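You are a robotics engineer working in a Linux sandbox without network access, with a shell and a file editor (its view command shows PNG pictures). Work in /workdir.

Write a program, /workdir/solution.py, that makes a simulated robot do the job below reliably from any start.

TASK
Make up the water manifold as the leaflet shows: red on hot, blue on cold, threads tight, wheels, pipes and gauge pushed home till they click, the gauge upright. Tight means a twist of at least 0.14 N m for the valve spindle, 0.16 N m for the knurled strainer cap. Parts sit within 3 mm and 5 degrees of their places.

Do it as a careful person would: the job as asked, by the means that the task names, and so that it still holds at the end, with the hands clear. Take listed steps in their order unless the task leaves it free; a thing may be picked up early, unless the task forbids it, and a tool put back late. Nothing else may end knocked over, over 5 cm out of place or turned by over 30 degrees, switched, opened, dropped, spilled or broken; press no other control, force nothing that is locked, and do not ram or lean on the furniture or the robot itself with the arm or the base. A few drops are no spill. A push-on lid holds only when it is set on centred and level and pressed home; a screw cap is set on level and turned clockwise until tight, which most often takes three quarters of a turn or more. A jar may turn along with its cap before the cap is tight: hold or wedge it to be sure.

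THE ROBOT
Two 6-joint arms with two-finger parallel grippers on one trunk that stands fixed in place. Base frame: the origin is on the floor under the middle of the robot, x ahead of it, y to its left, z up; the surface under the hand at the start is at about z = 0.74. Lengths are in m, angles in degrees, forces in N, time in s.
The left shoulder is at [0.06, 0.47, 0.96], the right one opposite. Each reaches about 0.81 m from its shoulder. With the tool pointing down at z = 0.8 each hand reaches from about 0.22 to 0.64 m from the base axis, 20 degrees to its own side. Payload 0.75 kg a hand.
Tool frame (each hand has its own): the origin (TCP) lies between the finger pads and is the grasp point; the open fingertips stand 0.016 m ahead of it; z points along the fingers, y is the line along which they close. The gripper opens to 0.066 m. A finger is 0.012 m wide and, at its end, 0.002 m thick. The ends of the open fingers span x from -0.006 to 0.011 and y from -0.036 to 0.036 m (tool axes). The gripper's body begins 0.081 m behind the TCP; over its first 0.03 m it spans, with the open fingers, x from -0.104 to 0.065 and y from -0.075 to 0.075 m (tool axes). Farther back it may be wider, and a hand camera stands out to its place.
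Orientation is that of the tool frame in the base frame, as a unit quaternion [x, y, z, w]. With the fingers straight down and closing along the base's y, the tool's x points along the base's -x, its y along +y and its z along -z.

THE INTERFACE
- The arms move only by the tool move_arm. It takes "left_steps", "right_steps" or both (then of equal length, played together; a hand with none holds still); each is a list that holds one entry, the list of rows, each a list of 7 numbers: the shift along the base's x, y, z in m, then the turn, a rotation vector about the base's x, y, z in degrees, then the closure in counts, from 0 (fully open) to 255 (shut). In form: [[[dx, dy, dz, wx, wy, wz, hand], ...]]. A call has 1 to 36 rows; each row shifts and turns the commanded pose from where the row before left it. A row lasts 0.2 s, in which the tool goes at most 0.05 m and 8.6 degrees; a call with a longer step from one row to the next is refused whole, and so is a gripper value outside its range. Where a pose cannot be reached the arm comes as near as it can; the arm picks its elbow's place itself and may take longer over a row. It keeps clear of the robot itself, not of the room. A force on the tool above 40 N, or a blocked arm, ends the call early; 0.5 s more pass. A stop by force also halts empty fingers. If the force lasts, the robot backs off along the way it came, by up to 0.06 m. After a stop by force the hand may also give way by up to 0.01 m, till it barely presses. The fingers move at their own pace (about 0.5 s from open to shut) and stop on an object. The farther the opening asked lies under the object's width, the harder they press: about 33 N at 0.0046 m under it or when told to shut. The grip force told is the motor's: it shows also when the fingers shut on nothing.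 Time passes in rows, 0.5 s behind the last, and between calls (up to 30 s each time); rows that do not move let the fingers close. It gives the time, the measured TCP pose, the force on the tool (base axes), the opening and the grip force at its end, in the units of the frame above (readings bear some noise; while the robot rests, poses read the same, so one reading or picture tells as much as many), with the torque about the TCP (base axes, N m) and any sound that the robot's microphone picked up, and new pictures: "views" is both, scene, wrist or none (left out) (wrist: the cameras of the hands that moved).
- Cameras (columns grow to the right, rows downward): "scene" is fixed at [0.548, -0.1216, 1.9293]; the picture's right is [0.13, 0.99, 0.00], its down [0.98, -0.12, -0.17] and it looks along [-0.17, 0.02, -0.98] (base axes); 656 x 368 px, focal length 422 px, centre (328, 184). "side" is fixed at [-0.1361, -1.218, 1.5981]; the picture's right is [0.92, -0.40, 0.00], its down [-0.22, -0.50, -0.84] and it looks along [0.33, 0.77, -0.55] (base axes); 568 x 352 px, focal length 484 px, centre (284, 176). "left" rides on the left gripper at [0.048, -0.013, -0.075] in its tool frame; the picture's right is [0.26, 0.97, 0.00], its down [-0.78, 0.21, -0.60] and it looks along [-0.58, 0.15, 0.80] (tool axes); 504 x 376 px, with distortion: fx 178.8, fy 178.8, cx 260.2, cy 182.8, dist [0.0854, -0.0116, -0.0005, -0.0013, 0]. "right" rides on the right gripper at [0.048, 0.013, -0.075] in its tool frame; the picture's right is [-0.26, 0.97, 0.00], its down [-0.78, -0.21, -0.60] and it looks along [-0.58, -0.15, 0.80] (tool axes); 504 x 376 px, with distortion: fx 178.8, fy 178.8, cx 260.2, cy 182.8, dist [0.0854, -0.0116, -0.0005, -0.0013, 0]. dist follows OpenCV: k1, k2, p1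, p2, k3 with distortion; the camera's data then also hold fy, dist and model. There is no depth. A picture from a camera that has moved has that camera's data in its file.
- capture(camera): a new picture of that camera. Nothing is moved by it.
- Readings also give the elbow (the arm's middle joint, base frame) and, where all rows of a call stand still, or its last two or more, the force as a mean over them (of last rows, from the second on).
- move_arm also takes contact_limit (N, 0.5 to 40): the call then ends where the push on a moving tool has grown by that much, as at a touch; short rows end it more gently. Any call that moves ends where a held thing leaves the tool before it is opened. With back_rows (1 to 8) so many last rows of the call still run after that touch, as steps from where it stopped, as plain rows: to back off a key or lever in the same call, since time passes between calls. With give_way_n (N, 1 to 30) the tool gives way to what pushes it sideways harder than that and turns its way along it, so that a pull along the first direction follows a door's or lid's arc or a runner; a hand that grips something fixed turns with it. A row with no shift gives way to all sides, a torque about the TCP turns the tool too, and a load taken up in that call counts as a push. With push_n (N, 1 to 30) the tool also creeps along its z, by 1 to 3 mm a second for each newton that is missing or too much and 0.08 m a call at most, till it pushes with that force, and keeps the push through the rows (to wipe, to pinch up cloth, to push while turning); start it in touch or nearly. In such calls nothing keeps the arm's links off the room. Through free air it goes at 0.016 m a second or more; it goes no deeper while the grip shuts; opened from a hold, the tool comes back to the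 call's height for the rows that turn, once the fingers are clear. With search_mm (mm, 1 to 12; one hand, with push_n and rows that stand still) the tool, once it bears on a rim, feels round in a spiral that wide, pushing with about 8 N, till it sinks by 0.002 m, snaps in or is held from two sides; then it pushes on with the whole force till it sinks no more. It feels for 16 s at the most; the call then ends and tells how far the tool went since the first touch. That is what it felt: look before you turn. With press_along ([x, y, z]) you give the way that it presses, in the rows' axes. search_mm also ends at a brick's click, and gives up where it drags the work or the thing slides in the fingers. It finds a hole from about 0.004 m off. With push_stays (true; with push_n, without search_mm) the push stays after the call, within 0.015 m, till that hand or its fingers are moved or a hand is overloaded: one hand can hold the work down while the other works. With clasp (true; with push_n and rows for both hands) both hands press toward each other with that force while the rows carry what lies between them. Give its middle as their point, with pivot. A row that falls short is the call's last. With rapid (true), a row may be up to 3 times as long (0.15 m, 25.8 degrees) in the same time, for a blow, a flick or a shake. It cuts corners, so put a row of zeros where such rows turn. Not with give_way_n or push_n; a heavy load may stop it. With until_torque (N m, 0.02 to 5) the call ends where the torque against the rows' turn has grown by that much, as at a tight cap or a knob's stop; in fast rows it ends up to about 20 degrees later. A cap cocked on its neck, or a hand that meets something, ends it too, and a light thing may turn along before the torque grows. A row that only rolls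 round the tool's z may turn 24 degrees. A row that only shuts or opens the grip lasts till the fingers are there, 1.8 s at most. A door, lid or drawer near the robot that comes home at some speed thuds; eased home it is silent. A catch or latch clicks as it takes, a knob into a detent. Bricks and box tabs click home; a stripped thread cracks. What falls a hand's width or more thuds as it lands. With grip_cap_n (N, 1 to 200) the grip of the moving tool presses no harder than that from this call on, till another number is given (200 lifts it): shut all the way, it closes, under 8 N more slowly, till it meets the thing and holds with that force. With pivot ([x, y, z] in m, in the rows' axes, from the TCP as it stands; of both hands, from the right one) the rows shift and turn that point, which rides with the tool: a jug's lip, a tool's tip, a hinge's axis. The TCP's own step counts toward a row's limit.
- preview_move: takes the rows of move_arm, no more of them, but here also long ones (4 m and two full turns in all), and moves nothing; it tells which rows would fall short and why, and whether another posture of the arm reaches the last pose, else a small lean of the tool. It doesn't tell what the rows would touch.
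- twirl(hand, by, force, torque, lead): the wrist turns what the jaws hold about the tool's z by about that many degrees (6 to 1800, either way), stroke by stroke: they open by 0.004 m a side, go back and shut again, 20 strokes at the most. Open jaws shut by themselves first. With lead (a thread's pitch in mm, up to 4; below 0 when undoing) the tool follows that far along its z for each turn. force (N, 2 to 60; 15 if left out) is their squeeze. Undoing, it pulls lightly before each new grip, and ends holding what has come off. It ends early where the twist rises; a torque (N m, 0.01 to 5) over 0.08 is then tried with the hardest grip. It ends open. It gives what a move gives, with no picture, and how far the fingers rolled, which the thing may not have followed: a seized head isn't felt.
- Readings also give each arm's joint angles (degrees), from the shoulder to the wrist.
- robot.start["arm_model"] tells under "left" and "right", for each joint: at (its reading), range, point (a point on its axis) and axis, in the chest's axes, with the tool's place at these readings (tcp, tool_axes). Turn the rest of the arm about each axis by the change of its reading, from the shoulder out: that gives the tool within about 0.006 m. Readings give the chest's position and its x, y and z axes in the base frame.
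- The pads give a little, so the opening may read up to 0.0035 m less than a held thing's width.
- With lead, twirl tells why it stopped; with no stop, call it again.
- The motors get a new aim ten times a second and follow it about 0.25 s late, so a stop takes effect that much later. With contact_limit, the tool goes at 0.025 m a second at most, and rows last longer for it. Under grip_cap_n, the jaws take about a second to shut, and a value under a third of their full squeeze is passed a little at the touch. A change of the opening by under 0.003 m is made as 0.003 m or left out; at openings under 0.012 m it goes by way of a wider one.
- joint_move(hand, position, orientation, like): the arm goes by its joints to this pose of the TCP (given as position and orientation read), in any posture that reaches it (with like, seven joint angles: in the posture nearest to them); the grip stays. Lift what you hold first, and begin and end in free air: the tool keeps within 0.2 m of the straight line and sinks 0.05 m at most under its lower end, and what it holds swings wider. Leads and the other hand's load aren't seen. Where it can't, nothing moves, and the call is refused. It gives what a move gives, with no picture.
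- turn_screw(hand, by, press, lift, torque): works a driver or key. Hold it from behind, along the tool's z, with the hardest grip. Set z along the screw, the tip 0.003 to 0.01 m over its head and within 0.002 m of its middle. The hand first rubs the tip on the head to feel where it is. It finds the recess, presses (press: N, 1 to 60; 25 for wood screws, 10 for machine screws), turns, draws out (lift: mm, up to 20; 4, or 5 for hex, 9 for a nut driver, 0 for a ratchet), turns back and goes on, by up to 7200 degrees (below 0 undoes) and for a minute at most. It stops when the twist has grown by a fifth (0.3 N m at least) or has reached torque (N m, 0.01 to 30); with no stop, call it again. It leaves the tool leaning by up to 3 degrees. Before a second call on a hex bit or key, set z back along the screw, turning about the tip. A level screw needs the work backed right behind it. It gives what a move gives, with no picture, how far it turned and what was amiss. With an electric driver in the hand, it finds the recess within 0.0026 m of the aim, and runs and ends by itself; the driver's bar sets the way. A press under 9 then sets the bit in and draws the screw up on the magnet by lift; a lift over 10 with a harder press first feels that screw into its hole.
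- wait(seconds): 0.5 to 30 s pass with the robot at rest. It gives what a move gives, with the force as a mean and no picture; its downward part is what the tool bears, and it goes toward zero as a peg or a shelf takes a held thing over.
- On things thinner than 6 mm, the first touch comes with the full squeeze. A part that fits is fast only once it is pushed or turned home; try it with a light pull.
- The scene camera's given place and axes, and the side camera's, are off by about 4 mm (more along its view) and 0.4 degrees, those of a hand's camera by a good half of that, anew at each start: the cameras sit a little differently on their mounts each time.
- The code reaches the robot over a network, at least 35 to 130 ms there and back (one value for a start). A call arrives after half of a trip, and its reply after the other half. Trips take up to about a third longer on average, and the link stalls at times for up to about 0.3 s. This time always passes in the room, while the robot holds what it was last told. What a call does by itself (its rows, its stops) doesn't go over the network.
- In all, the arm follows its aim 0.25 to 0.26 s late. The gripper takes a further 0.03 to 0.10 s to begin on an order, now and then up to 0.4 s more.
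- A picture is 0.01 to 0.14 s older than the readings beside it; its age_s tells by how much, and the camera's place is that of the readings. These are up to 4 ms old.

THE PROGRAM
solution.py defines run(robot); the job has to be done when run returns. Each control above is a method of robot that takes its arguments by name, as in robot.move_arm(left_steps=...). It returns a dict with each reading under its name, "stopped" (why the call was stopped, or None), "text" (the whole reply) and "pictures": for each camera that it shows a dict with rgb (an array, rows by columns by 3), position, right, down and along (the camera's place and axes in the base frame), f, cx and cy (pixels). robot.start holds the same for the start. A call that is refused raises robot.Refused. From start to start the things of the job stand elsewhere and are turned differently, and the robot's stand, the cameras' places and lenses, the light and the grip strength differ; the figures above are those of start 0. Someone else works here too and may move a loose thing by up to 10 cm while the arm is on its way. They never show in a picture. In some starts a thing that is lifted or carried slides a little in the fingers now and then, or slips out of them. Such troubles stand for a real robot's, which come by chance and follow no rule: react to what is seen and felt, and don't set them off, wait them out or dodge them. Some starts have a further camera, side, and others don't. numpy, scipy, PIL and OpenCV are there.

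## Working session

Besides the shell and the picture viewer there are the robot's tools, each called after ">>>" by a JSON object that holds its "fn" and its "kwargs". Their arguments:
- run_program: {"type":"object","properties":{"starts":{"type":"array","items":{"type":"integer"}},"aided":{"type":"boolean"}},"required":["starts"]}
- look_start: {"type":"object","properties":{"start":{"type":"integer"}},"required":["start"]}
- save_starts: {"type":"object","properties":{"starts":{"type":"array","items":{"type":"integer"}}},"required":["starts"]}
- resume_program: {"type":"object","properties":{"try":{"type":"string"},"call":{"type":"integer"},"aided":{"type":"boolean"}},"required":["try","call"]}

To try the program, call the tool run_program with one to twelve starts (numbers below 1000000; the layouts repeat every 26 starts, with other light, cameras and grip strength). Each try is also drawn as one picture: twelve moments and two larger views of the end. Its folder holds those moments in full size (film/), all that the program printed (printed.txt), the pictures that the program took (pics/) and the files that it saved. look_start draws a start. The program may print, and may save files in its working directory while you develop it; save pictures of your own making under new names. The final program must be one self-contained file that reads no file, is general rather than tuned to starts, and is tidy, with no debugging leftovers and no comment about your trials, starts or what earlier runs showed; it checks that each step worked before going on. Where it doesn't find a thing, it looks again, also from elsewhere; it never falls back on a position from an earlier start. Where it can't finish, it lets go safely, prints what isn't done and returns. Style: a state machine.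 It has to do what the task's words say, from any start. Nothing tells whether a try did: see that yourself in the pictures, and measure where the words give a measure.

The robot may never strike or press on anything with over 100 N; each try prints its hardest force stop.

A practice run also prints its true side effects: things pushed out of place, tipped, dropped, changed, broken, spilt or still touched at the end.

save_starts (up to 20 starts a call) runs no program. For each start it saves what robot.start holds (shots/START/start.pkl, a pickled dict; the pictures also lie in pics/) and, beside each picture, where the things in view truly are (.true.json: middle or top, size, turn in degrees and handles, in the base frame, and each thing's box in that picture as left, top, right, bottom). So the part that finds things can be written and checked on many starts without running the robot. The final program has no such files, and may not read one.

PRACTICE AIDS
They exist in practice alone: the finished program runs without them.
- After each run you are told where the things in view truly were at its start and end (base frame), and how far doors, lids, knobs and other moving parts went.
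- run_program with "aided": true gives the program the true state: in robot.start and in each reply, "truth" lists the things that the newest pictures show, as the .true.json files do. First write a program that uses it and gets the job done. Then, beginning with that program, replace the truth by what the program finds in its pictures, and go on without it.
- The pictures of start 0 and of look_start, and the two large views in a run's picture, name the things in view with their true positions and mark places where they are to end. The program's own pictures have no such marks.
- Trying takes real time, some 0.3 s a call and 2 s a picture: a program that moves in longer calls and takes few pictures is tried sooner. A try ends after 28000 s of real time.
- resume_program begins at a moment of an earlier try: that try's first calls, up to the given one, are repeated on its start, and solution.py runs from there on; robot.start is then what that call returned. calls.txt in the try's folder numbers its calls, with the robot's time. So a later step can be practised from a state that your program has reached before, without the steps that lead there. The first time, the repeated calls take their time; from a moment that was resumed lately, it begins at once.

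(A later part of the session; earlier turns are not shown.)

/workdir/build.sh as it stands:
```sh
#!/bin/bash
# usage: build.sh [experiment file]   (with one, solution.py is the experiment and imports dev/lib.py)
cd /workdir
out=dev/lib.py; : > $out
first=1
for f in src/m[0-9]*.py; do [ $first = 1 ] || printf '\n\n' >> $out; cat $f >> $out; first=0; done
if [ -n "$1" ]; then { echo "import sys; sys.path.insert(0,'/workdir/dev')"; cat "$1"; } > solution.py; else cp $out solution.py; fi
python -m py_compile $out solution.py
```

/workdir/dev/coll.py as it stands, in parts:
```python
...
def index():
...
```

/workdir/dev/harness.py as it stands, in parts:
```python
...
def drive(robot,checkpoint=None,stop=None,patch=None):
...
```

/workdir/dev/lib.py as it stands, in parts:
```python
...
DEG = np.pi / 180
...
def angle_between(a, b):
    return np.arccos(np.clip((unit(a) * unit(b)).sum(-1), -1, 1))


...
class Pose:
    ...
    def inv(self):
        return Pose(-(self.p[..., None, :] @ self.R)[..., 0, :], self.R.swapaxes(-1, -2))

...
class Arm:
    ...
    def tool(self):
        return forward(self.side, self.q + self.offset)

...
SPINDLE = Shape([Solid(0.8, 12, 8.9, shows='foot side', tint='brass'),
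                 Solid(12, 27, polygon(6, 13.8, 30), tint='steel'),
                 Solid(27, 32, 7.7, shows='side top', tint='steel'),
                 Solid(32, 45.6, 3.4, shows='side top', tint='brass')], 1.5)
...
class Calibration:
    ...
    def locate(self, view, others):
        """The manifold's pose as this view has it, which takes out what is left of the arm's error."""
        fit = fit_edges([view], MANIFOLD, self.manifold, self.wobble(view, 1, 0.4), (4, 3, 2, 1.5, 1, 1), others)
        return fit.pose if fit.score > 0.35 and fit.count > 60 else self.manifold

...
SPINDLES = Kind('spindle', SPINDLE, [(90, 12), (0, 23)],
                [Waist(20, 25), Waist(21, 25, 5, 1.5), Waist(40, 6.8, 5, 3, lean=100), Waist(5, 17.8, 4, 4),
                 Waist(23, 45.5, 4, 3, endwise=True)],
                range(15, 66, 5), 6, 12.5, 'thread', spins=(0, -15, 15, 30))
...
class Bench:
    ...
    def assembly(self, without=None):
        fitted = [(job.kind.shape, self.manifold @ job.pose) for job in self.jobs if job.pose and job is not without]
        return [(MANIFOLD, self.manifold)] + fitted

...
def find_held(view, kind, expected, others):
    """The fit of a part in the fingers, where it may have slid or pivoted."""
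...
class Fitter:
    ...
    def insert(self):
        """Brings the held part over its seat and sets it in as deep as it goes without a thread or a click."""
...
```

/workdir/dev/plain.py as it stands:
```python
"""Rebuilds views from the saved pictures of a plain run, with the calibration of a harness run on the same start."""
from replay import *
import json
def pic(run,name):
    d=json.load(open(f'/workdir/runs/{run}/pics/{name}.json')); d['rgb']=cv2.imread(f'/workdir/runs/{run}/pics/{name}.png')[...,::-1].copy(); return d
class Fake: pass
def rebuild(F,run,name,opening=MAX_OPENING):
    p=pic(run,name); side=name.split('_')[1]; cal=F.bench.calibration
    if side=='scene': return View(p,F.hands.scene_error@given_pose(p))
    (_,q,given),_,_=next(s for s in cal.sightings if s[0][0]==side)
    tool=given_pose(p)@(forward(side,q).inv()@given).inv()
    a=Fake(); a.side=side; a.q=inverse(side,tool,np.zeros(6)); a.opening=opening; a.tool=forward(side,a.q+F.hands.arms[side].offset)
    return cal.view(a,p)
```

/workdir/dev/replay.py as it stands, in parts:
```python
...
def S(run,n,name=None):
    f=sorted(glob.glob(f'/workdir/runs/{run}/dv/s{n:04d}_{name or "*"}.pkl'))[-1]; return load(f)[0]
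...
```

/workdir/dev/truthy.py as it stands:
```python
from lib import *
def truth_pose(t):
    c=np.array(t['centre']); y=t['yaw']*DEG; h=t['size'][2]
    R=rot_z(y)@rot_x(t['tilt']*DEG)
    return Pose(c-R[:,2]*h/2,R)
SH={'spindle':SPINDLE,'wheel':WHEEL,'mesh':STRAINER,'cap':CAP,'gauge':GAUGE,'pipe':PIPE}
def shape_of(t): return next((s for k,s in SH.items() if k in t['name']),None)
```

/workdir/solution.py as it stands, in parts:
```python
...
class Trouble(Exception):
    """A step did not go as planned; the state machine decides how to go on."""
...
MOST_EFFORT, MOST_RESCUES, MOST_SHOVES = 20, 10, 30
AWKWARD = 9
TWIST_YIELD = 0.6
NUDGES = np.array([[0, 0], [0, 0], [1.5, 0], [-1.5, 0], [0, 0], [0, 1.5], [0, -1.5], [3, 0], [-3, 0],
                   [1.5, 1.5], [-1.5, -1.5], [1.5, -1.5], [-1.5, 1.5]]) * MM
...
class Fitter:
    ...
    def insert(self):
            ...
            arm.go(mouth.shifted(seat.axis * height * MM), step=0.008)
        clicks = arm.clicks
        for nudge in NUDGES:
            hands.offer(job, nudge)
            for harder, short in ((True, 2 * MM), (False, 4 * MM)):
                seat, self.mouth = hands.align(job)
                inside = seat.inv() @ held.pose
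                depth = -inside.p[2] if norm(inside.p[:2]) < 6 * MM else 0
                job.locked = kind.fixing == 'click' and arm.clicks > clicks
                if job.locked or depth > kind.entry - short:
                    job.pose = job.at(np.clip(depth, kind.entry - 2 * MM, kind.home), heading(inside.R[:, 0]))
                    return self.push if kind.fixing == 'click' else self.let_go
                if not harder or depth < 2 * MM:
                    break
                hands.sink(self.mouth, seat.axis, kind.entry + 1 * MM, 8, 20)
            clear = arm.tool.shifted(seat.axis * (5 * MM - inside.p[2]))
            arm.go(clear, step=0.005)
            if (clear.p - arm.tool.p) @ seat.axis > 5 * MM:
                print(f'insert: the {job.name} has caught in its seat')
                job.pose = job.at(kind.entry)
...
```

View /workdir/runs/040_start1014/film.png

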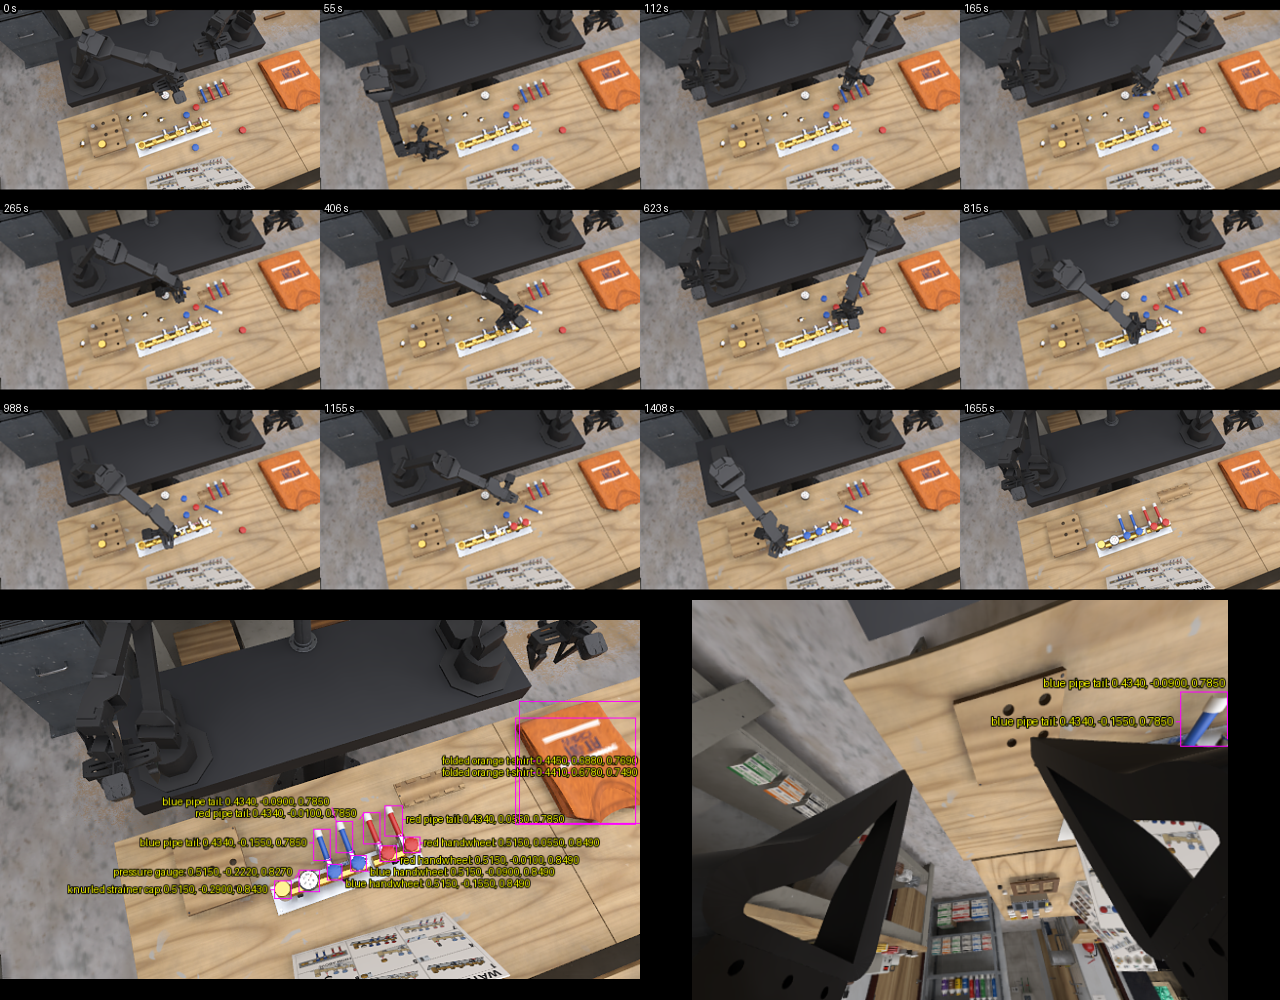

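View /workdir/runs/040_start1022/film.png

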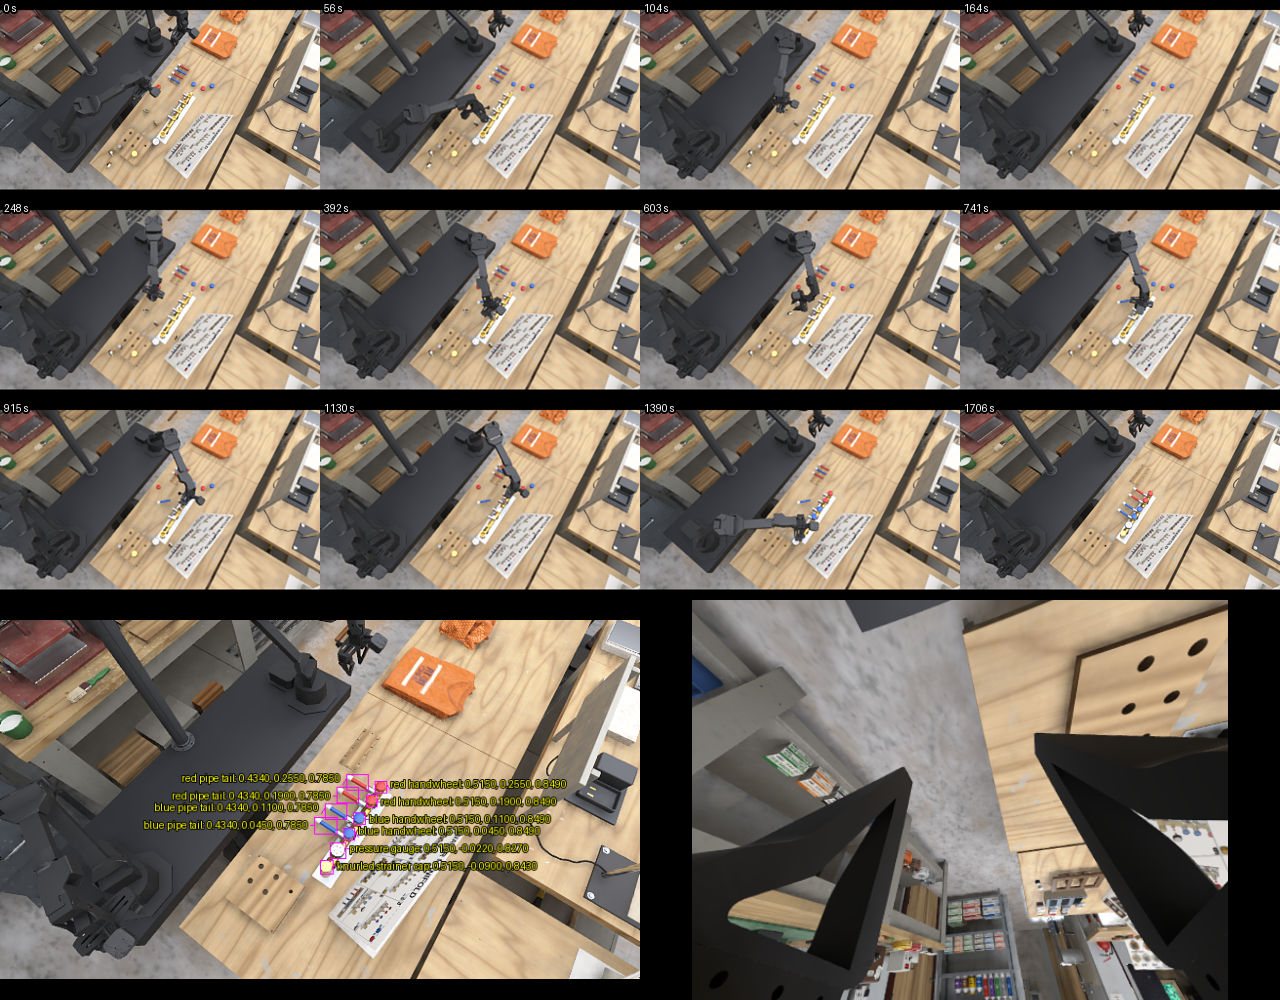

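View /workdir/runs/040_start1019/film.png

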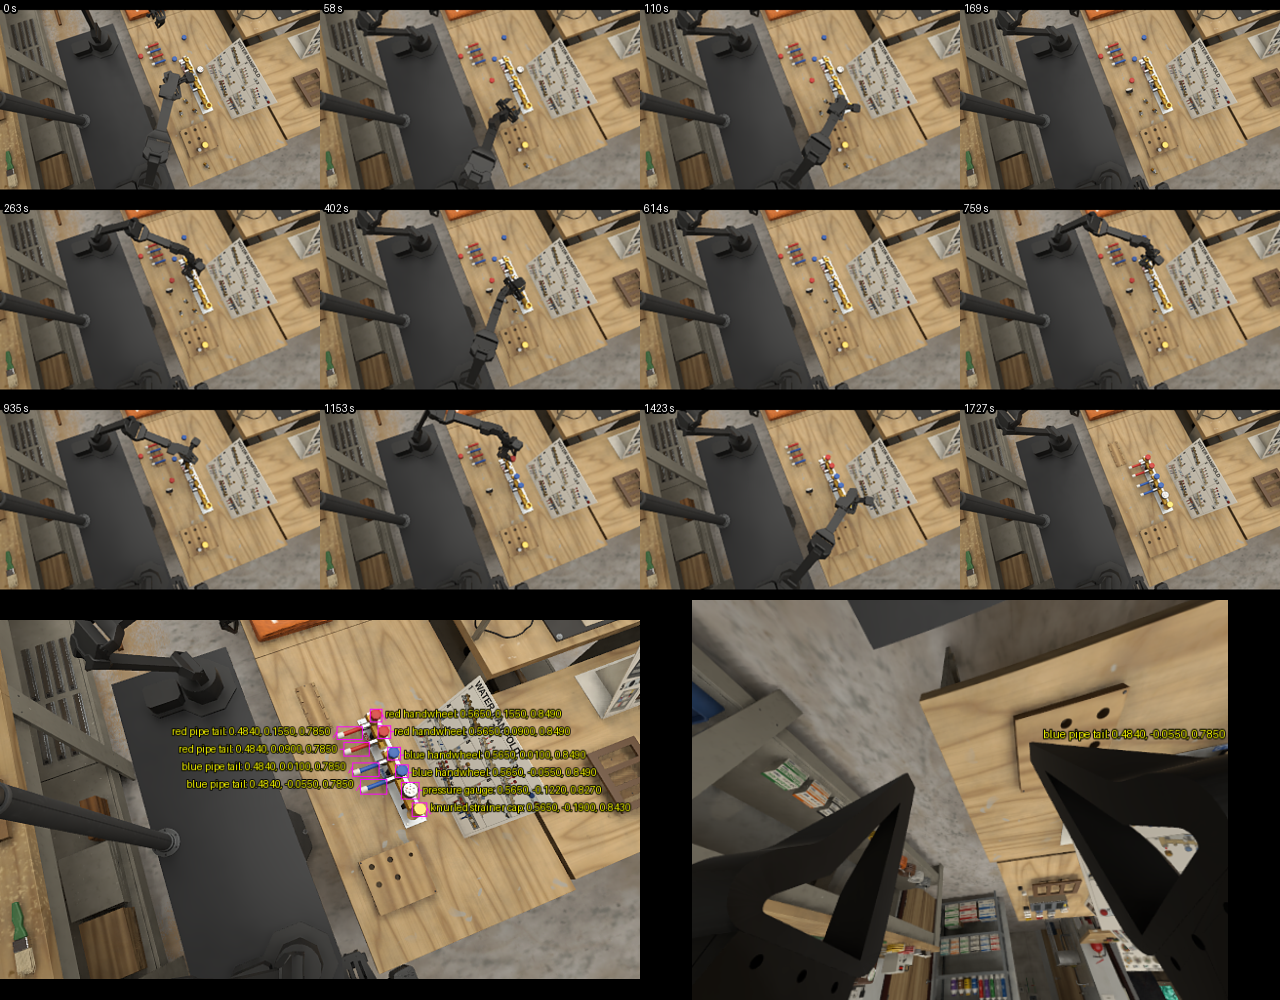

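```bash
cd /workdir && ls runs/040_start1022/pics | grep png | sort -n | awk -F_ '$1>60 && $1<230' | tr '\n' ' '; cat > t.py <<'EOF'
import cv2,glob,numpy as np
fs=['runs/040_start1014/pics/936_right.png','runs/040_start1014/pics/965_right.png']
c=sorted(glob.glob('runs/040_start1022/pics/*.png'),key=lambda f:int(f.split('/')[-1].split('_')[0]))
c=[f for f in c if 85<int(f.split('/')[-1].split('_')[0])<175 and 'scene' not in f][:18]
ims=[]
for f in fs+c:
    im=cv2.imread(f)[20:300,80:430].copy(); cv2.putText(im,f.split('start')[1].replace('/pics',''),(3,15),0,.5,(0,255,255)); ims.append(im)
ims+=[0*ims[0]]*(-len(ims)%5)
cv2.imwrite('/tmp/chk.png',np.vstack([np.hstack(ims[i:i+5]) for i in range(0,len(ims),5)]))
EOF
python t.py
```

```text
061_right.png 064_left.png 067_left.png 071_right.png 075_right.png 079_left.png 083_right.png 085_right.png 090_right.png 092_right.png 098_right.png 103_right.png 105_right.png 107_right.png 115_right.png 123_left.png 156_left.png 160_left.png 163_left.png 166_scene.png 169_right.png 174_left.png 176_left.png 181_left.png 184_left.png 194_left.png 199_right.png 201_right.png 210_right.png 216_right.png 
```

View /tmp/chk.png

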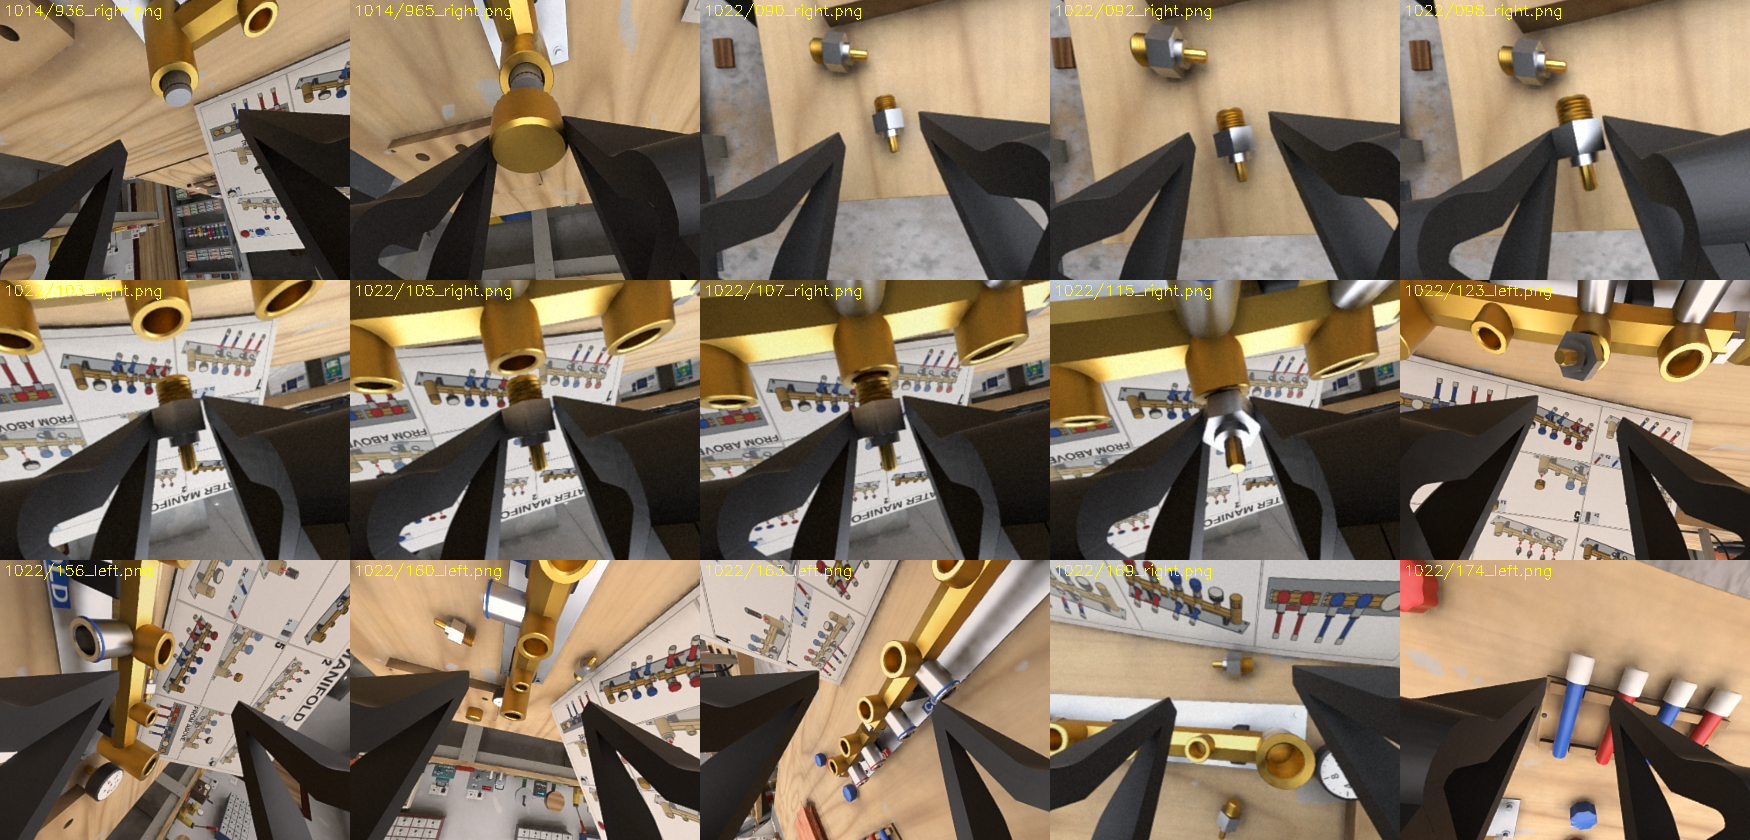

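```bash
cd /workdir && cat > t.py <<'EOF'
import glob,re,collections,numpy as np
d=collections.defaultdict(list)
for f in sorted(glob.glob('runs/03[2-7]_*/log.txt')):
    last=None; st=None
    for l in open(f):
        m=re.match(r'\[(\d+) t.*\] (\w+) ?(.*)',l)
        if m:
            if st=='insert' and m[2] in('push','let_go') and last: d[re.sub(r' \d|red |blue ','',m[3].strip())].append((last[0],f[5:18],m[1],last[1]))
            st=m[2]; last=None
        elif l.startswith('  in seat'): last=(float(l.split()[-1]),l[10:l.index(']')+1])
for k,v in d.items():
    t=np.array([x[0] for x in v]); print(k,len(v),'median %.1f p95 %.1f'%(np.median(t),np.percentile(t,95)),sorted(v)[-4:])
EOF
python t.py
```

```text
spindle 95 median 1.0 p95 2.9 [(3.7, '032_start32/l', '204', '[-1.3 -0.9 -7.2]'), (6.5, '032_start27/l', '124', '[-4.  -0.7 -7.2]'), (8.9, '036_start85/l', '240', '[ 2.5  0.6 -5.2]'), (11.7, '036_start87/l', '232', '[ 0.   1.4 -5. ]')]
wheel 94 median 0.5 p95 2.0 [(2.2, '036_start85/l', '777', '[-1.3  1.6 -9.8]'), (3.1, '036_start92/l', '831', '[-0.2 -1.6 -9.5]'), (3.5, '036_start89/l', '685', '[-0.8 -1.2 -9.6]'), (4.4, '035_start70/l', '839', '[ -1.1  -1.6 -10. ]')]
strainer 28 median 0.6 p95 2.1 [(1.4, '037_start45/l', '819', '[ -0.9  -0.4 -30.4]'), (1.6, '035_start52/l', '956', '[ -0.7  -0.1 -34.1]'), (2.4, '032_start32/l', '474', '[ -0.9  -1.  -30.6]'), (5.0, '036_start86/l', '762', '[  2.4   1.7 -31.6]')]
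strainer cap 28 median 0.4 p95 0.7 [(0.7, '035_start52/l', '988', '[  0.5   0.2 -10.4]'), (0.7, '036_start85/l', '912', '[-0.5  0.3 -9.3]'), (0.7, '036_start86/l', '791', '[ -2.2  -0.5 -13.5]'), (1.0, '036_start98/l', '851', '[-0.   0.4 -9.8]')]
pipe 96 median 0.4 p95 1.2 [(1.3, '036_start85/l', '1062', '[  1.5   0.1 -16.2]'), (1.7, '032_start30/l', '946', '[  2.8   0.2 -19.1]'), (1.8, '035_start68/l', '1324', '[  1.8  -0.2 -14.4]'), (4.8, '037_start97/l', '1218', '[ -5.   -0.3 -16.6]')]
gauge 26 median 0.3 p95 2.0 [(0.7, '036_start89/l', '971', '[ -0.4  -0.4 -11.7]'), (0.9, '032_start30/l', '843', '[ -0.6  -1.2 -11.3]'), (2.4, '036_start86/l', '910', '[  1.   -0.  -11.2]'), (9.5, '037_start45/l', '1053', '[ 2.9  0.6 -9.4]')]
```

```bash
cd /workdir && cat > exp/first.py <<'EOF'
import os
os.environ['OMP_NUM_THREADS']=os.environ['OPENBLAS_NUM_THREADS']='1'
from harness import *
def run(robot): drive(robot,stop=lambda F:F.statename=='screw')
EOF
./build.sh exp/first.py
```

```text
(no output)
```

>>> {"fn": "run_program", "kwargs": {"starts": [1022], "aided": true}}

```text
start 1022: the program ran to its end; ended at 187 s after 110 calls; force stops 0; side effects: none; picture: runs/041_start1022/film.png
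truly, at the start (base frame, m): mesh strainer middle [0.328, -0.311, 0.787], turned -124.0 degrees; valve spindle middle [0.331, -0.444, 0.752], turned 6.0 degrees; red handwheel middle [0.271, 0.212, 0.751], turned 128.0 degrees; red pipe tail middle [0.337, 0.387, 0.754], turned -90.0 degrees; valve spindle middle [0.307, -0.006, 0.752], turned -69.0 degrees; red handwheel middle [0.567, 0.4, 0.751], turned 13.0 degrees; red pipe tail middle [0.337, 0.481, 0.754], turned -90.0 degrees; valve spindle middle [0.296, -0.379, 0.752], turned 76.0 degrees; blue handwheel middle [0.486, 0.391, 0.751], turned 19.0 degrees; blue pipe tail middle [0.337, 0.337, 0.754], turned -90.0 degrees; valve spindle middle [0.421, -0.042, 0.752], turned -108.0 degrees; blue handwheel middle [0.614, 0.461, 0.751], turned -178.0 degrees; blue pipe tail middle [0.337, 0.435, 0.754], turned -90.0 degrees; knurled strainer cap middle [0.43, -0.292, 0.773], turned -118.0 degrees; pressure gauge middle [0.5, -0.15, 0.763], turned 23.0 degrees
truly, at the end (base frame, m): mesh strainer middle [0.328, -0.311, 0.787], turned -124.0 degrees; valve spindle middle [0.515, 0.045, 0.834], turned 134.0 degrees; red handwheel middle [0.271, 0.212, 0.751], turned 128.0 degrees; red pipe tail middle [0.337, 0.387, 0.754], turned -90.0 degrees; valve spindle middle [0.307, -0.006, 0.752], turned -69.0 degrees; red handwheel middle [0.567, 0.4, 0.751], turned 13.0 degrees; red pipe tail middle [0.337, 0.481, 0.754], turned -90.0 degrees; valve spindle middle [0.296, -0.379, 0.752], turned 76.0 degrees; blue handwheel middle [0.486, 0.391, 0.751], turned 19.0 degrees; blue pipe tail middle [0.337, 0.337, 0.754], turned -90.0 degrees; valve spindle middle [0.421, -0.042, 0.752], turned -108.0 degrees;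 blue handwheel middle [0.614, 0.461, 0.751], turned -178.0 degrees; blue pipe tail middle [0.337, 0.435, 0.754], turned -90.0 degrees; knurled strainer cap middle [0.43, -0.292, 0.773], turned -118.0 degrees; pressure gauge middle [0.5, -0.15, 0.763], turned 23.0 degrees; leaflet middle [0.722, -0.006, 0.873], turned -97.0 degrees
```

```bash
cd /workdir && ./build.sh && cmp solution.py /tmp/solution_v8.py && python dev/lg.py 041_start1022 | cut -c1-400; grep -E "held|in seat|seize" runs/041_start1022/log.txt | tail -12 | cut -c1-160; ls runs/041_start1022/dv | grep ^s
```

```text
 [0 set_up] [3 calibrate]
 [34 survey]............
 [71 survey]....
 [81 choose] spindle right 4.3 direct [-185. -699. 12.] tilt90 w25 skew0 lean35 [81 close_in] [86 pick] h.81 [92 insert] h.78 h.74 h.74[-2. -1. 0.7] sink7.2(F8/18) h.76[-0.8 -0.3 -6.7] [107 let_go] [110 screw] >>undone ['spindle 4', 'spindle 3', 'spindle 2', 'spindle 1', 'blue wheel 4', 'blue wheel 3', 'red wheel 2', 'red wheel 1', 'stra
  seize 90 open 26.4 [ 1.1  0.  -0.1] err [-7.  -1.7  0.2] tilt 90 yaw 6
  held 92 0.81 169 [ 0.6  1.3 -0.1] [-1.1  1.7 -1.2] err [-7.3 -1.8  0.3] tilt 91 yaw 7
  held 96 0.78 173 [-2.2  0.3  1.1] [-0.2  0.2  0.5] err [-4.6 -1.6  0.7] tilt 1 yaw 104
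  in seat [ 0.5 -0.7 26.2] tilt 0.6
  held 98 0.74 184 [ 0.6 -0.6  0.1] [0.7 0.  0.2] err [-3.7 -1.5  0.6] tilt 1 yaw 104
  in seat [-1.6 -0.9  7.5] tilt 0.7
  held 100 0.74 181 [-0.2  0.1 -0.9] [0.5 0.1 0.3] err [-5.3 -1.7  0.1] tilt 1 yaw 104
  in seat [-2.  -1.   0.7] tilt 1.0
  held 107 0.76 129 [-0.3 -0.3  0.5] [-25.7   0.2 -16.8] err [-5.9 -1.9  0.2] tilt 0 yaw 134
  in seat [-0.8 -0.3 -6.7] tilt 0.4
s0000_set_up.pkl
s0003_calibrate.pkl
s0034_survey.pkl
s0071_survey.pkl
s0081_choose.pkl
s0081_close_in.pkl
s0086_pick.pkl
s0092_insert.pkl
s0107_let_go.pkl
s0110_screw.pkl
```

```bash
cd /workdir && cat > t.py <<'EOF'
import sys
sys.path.insert(0,'dev')
from plain import *
F=S('041_start1022',92,'insert'); b=F.bench; held=F.hands.held; job=F.job; place=held.place
for n in '098 103 105 107 115'.split():
    v=rebuild(F,'040_start1022',n+'_right',held.width)
    fit=find_held(v,SPINDLES,v.tool@place,b.assembly()); place=v.tool.inv()@fit.pose
    seat=b.calibration.locate(v,[(SPINDLE,fit.pose)])@job.seat; ins=seat.inv()@fit.pose
    print(n,round(fit.score,2),ins.p*1000,'tilt %.1f'%(angle_between(ins.axis,Z)/DEG))
EOF
OMP_NUM_THREADS=1 python t.py
```

```text
098 0.81 [-189.89 -465.55  -27.79] tilt 91.8
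103 0.78 [ 1.77 -1.18 27.39] tilt 0.8
105 0.74 [-0.94  0.08  8.99] tilt 0.5
107 0.77 [-0.53  0.18  1.76] tilt 0.2
115 0.6 [ 3.17  2.76 -4.59] tilt 31.8
```

```bash
cd /workdir && cat > t2.py <<'EOF'
import sys
sys.path.insert(0,'dev'); from ed import *
sub(M9,'''                job.locked = kind.fixing == 'click' and arm.clicks > clicks
                if job.locked or depth''','''                job.locked = kind.fixing == 'click' and arm.clicks > clicks
                if not job.locked and angle_between(inside.axis, Z) > COCKED:
                    raise Trouble(f'the {job.name} has tipped in the fingers')
                if job.locked or depth''')
sub(M9,'''AWKWARD = 9
''','''AWKWARD = 9
COCKED = 15 * DEG
''')
EOF
python t2.py && ./build.sh && diff /tmp/solution_v8.py solution.py; rm -rf /tmp/src_v9; cp -r src /tmp/src_v9; cp solution.py /tmp/solution_v9.py; awk 'length>120{print FILENAME": "FNR}' solution.py
```

```text
2024a2025
> COCKED = 15 * DEG
2320a2322,2323
>                 if not job.locked and angle_between(inside.axis, Z) > COCKED:
>                     raise Trouble(f'the {job.name} has tipped in the fingers')
```

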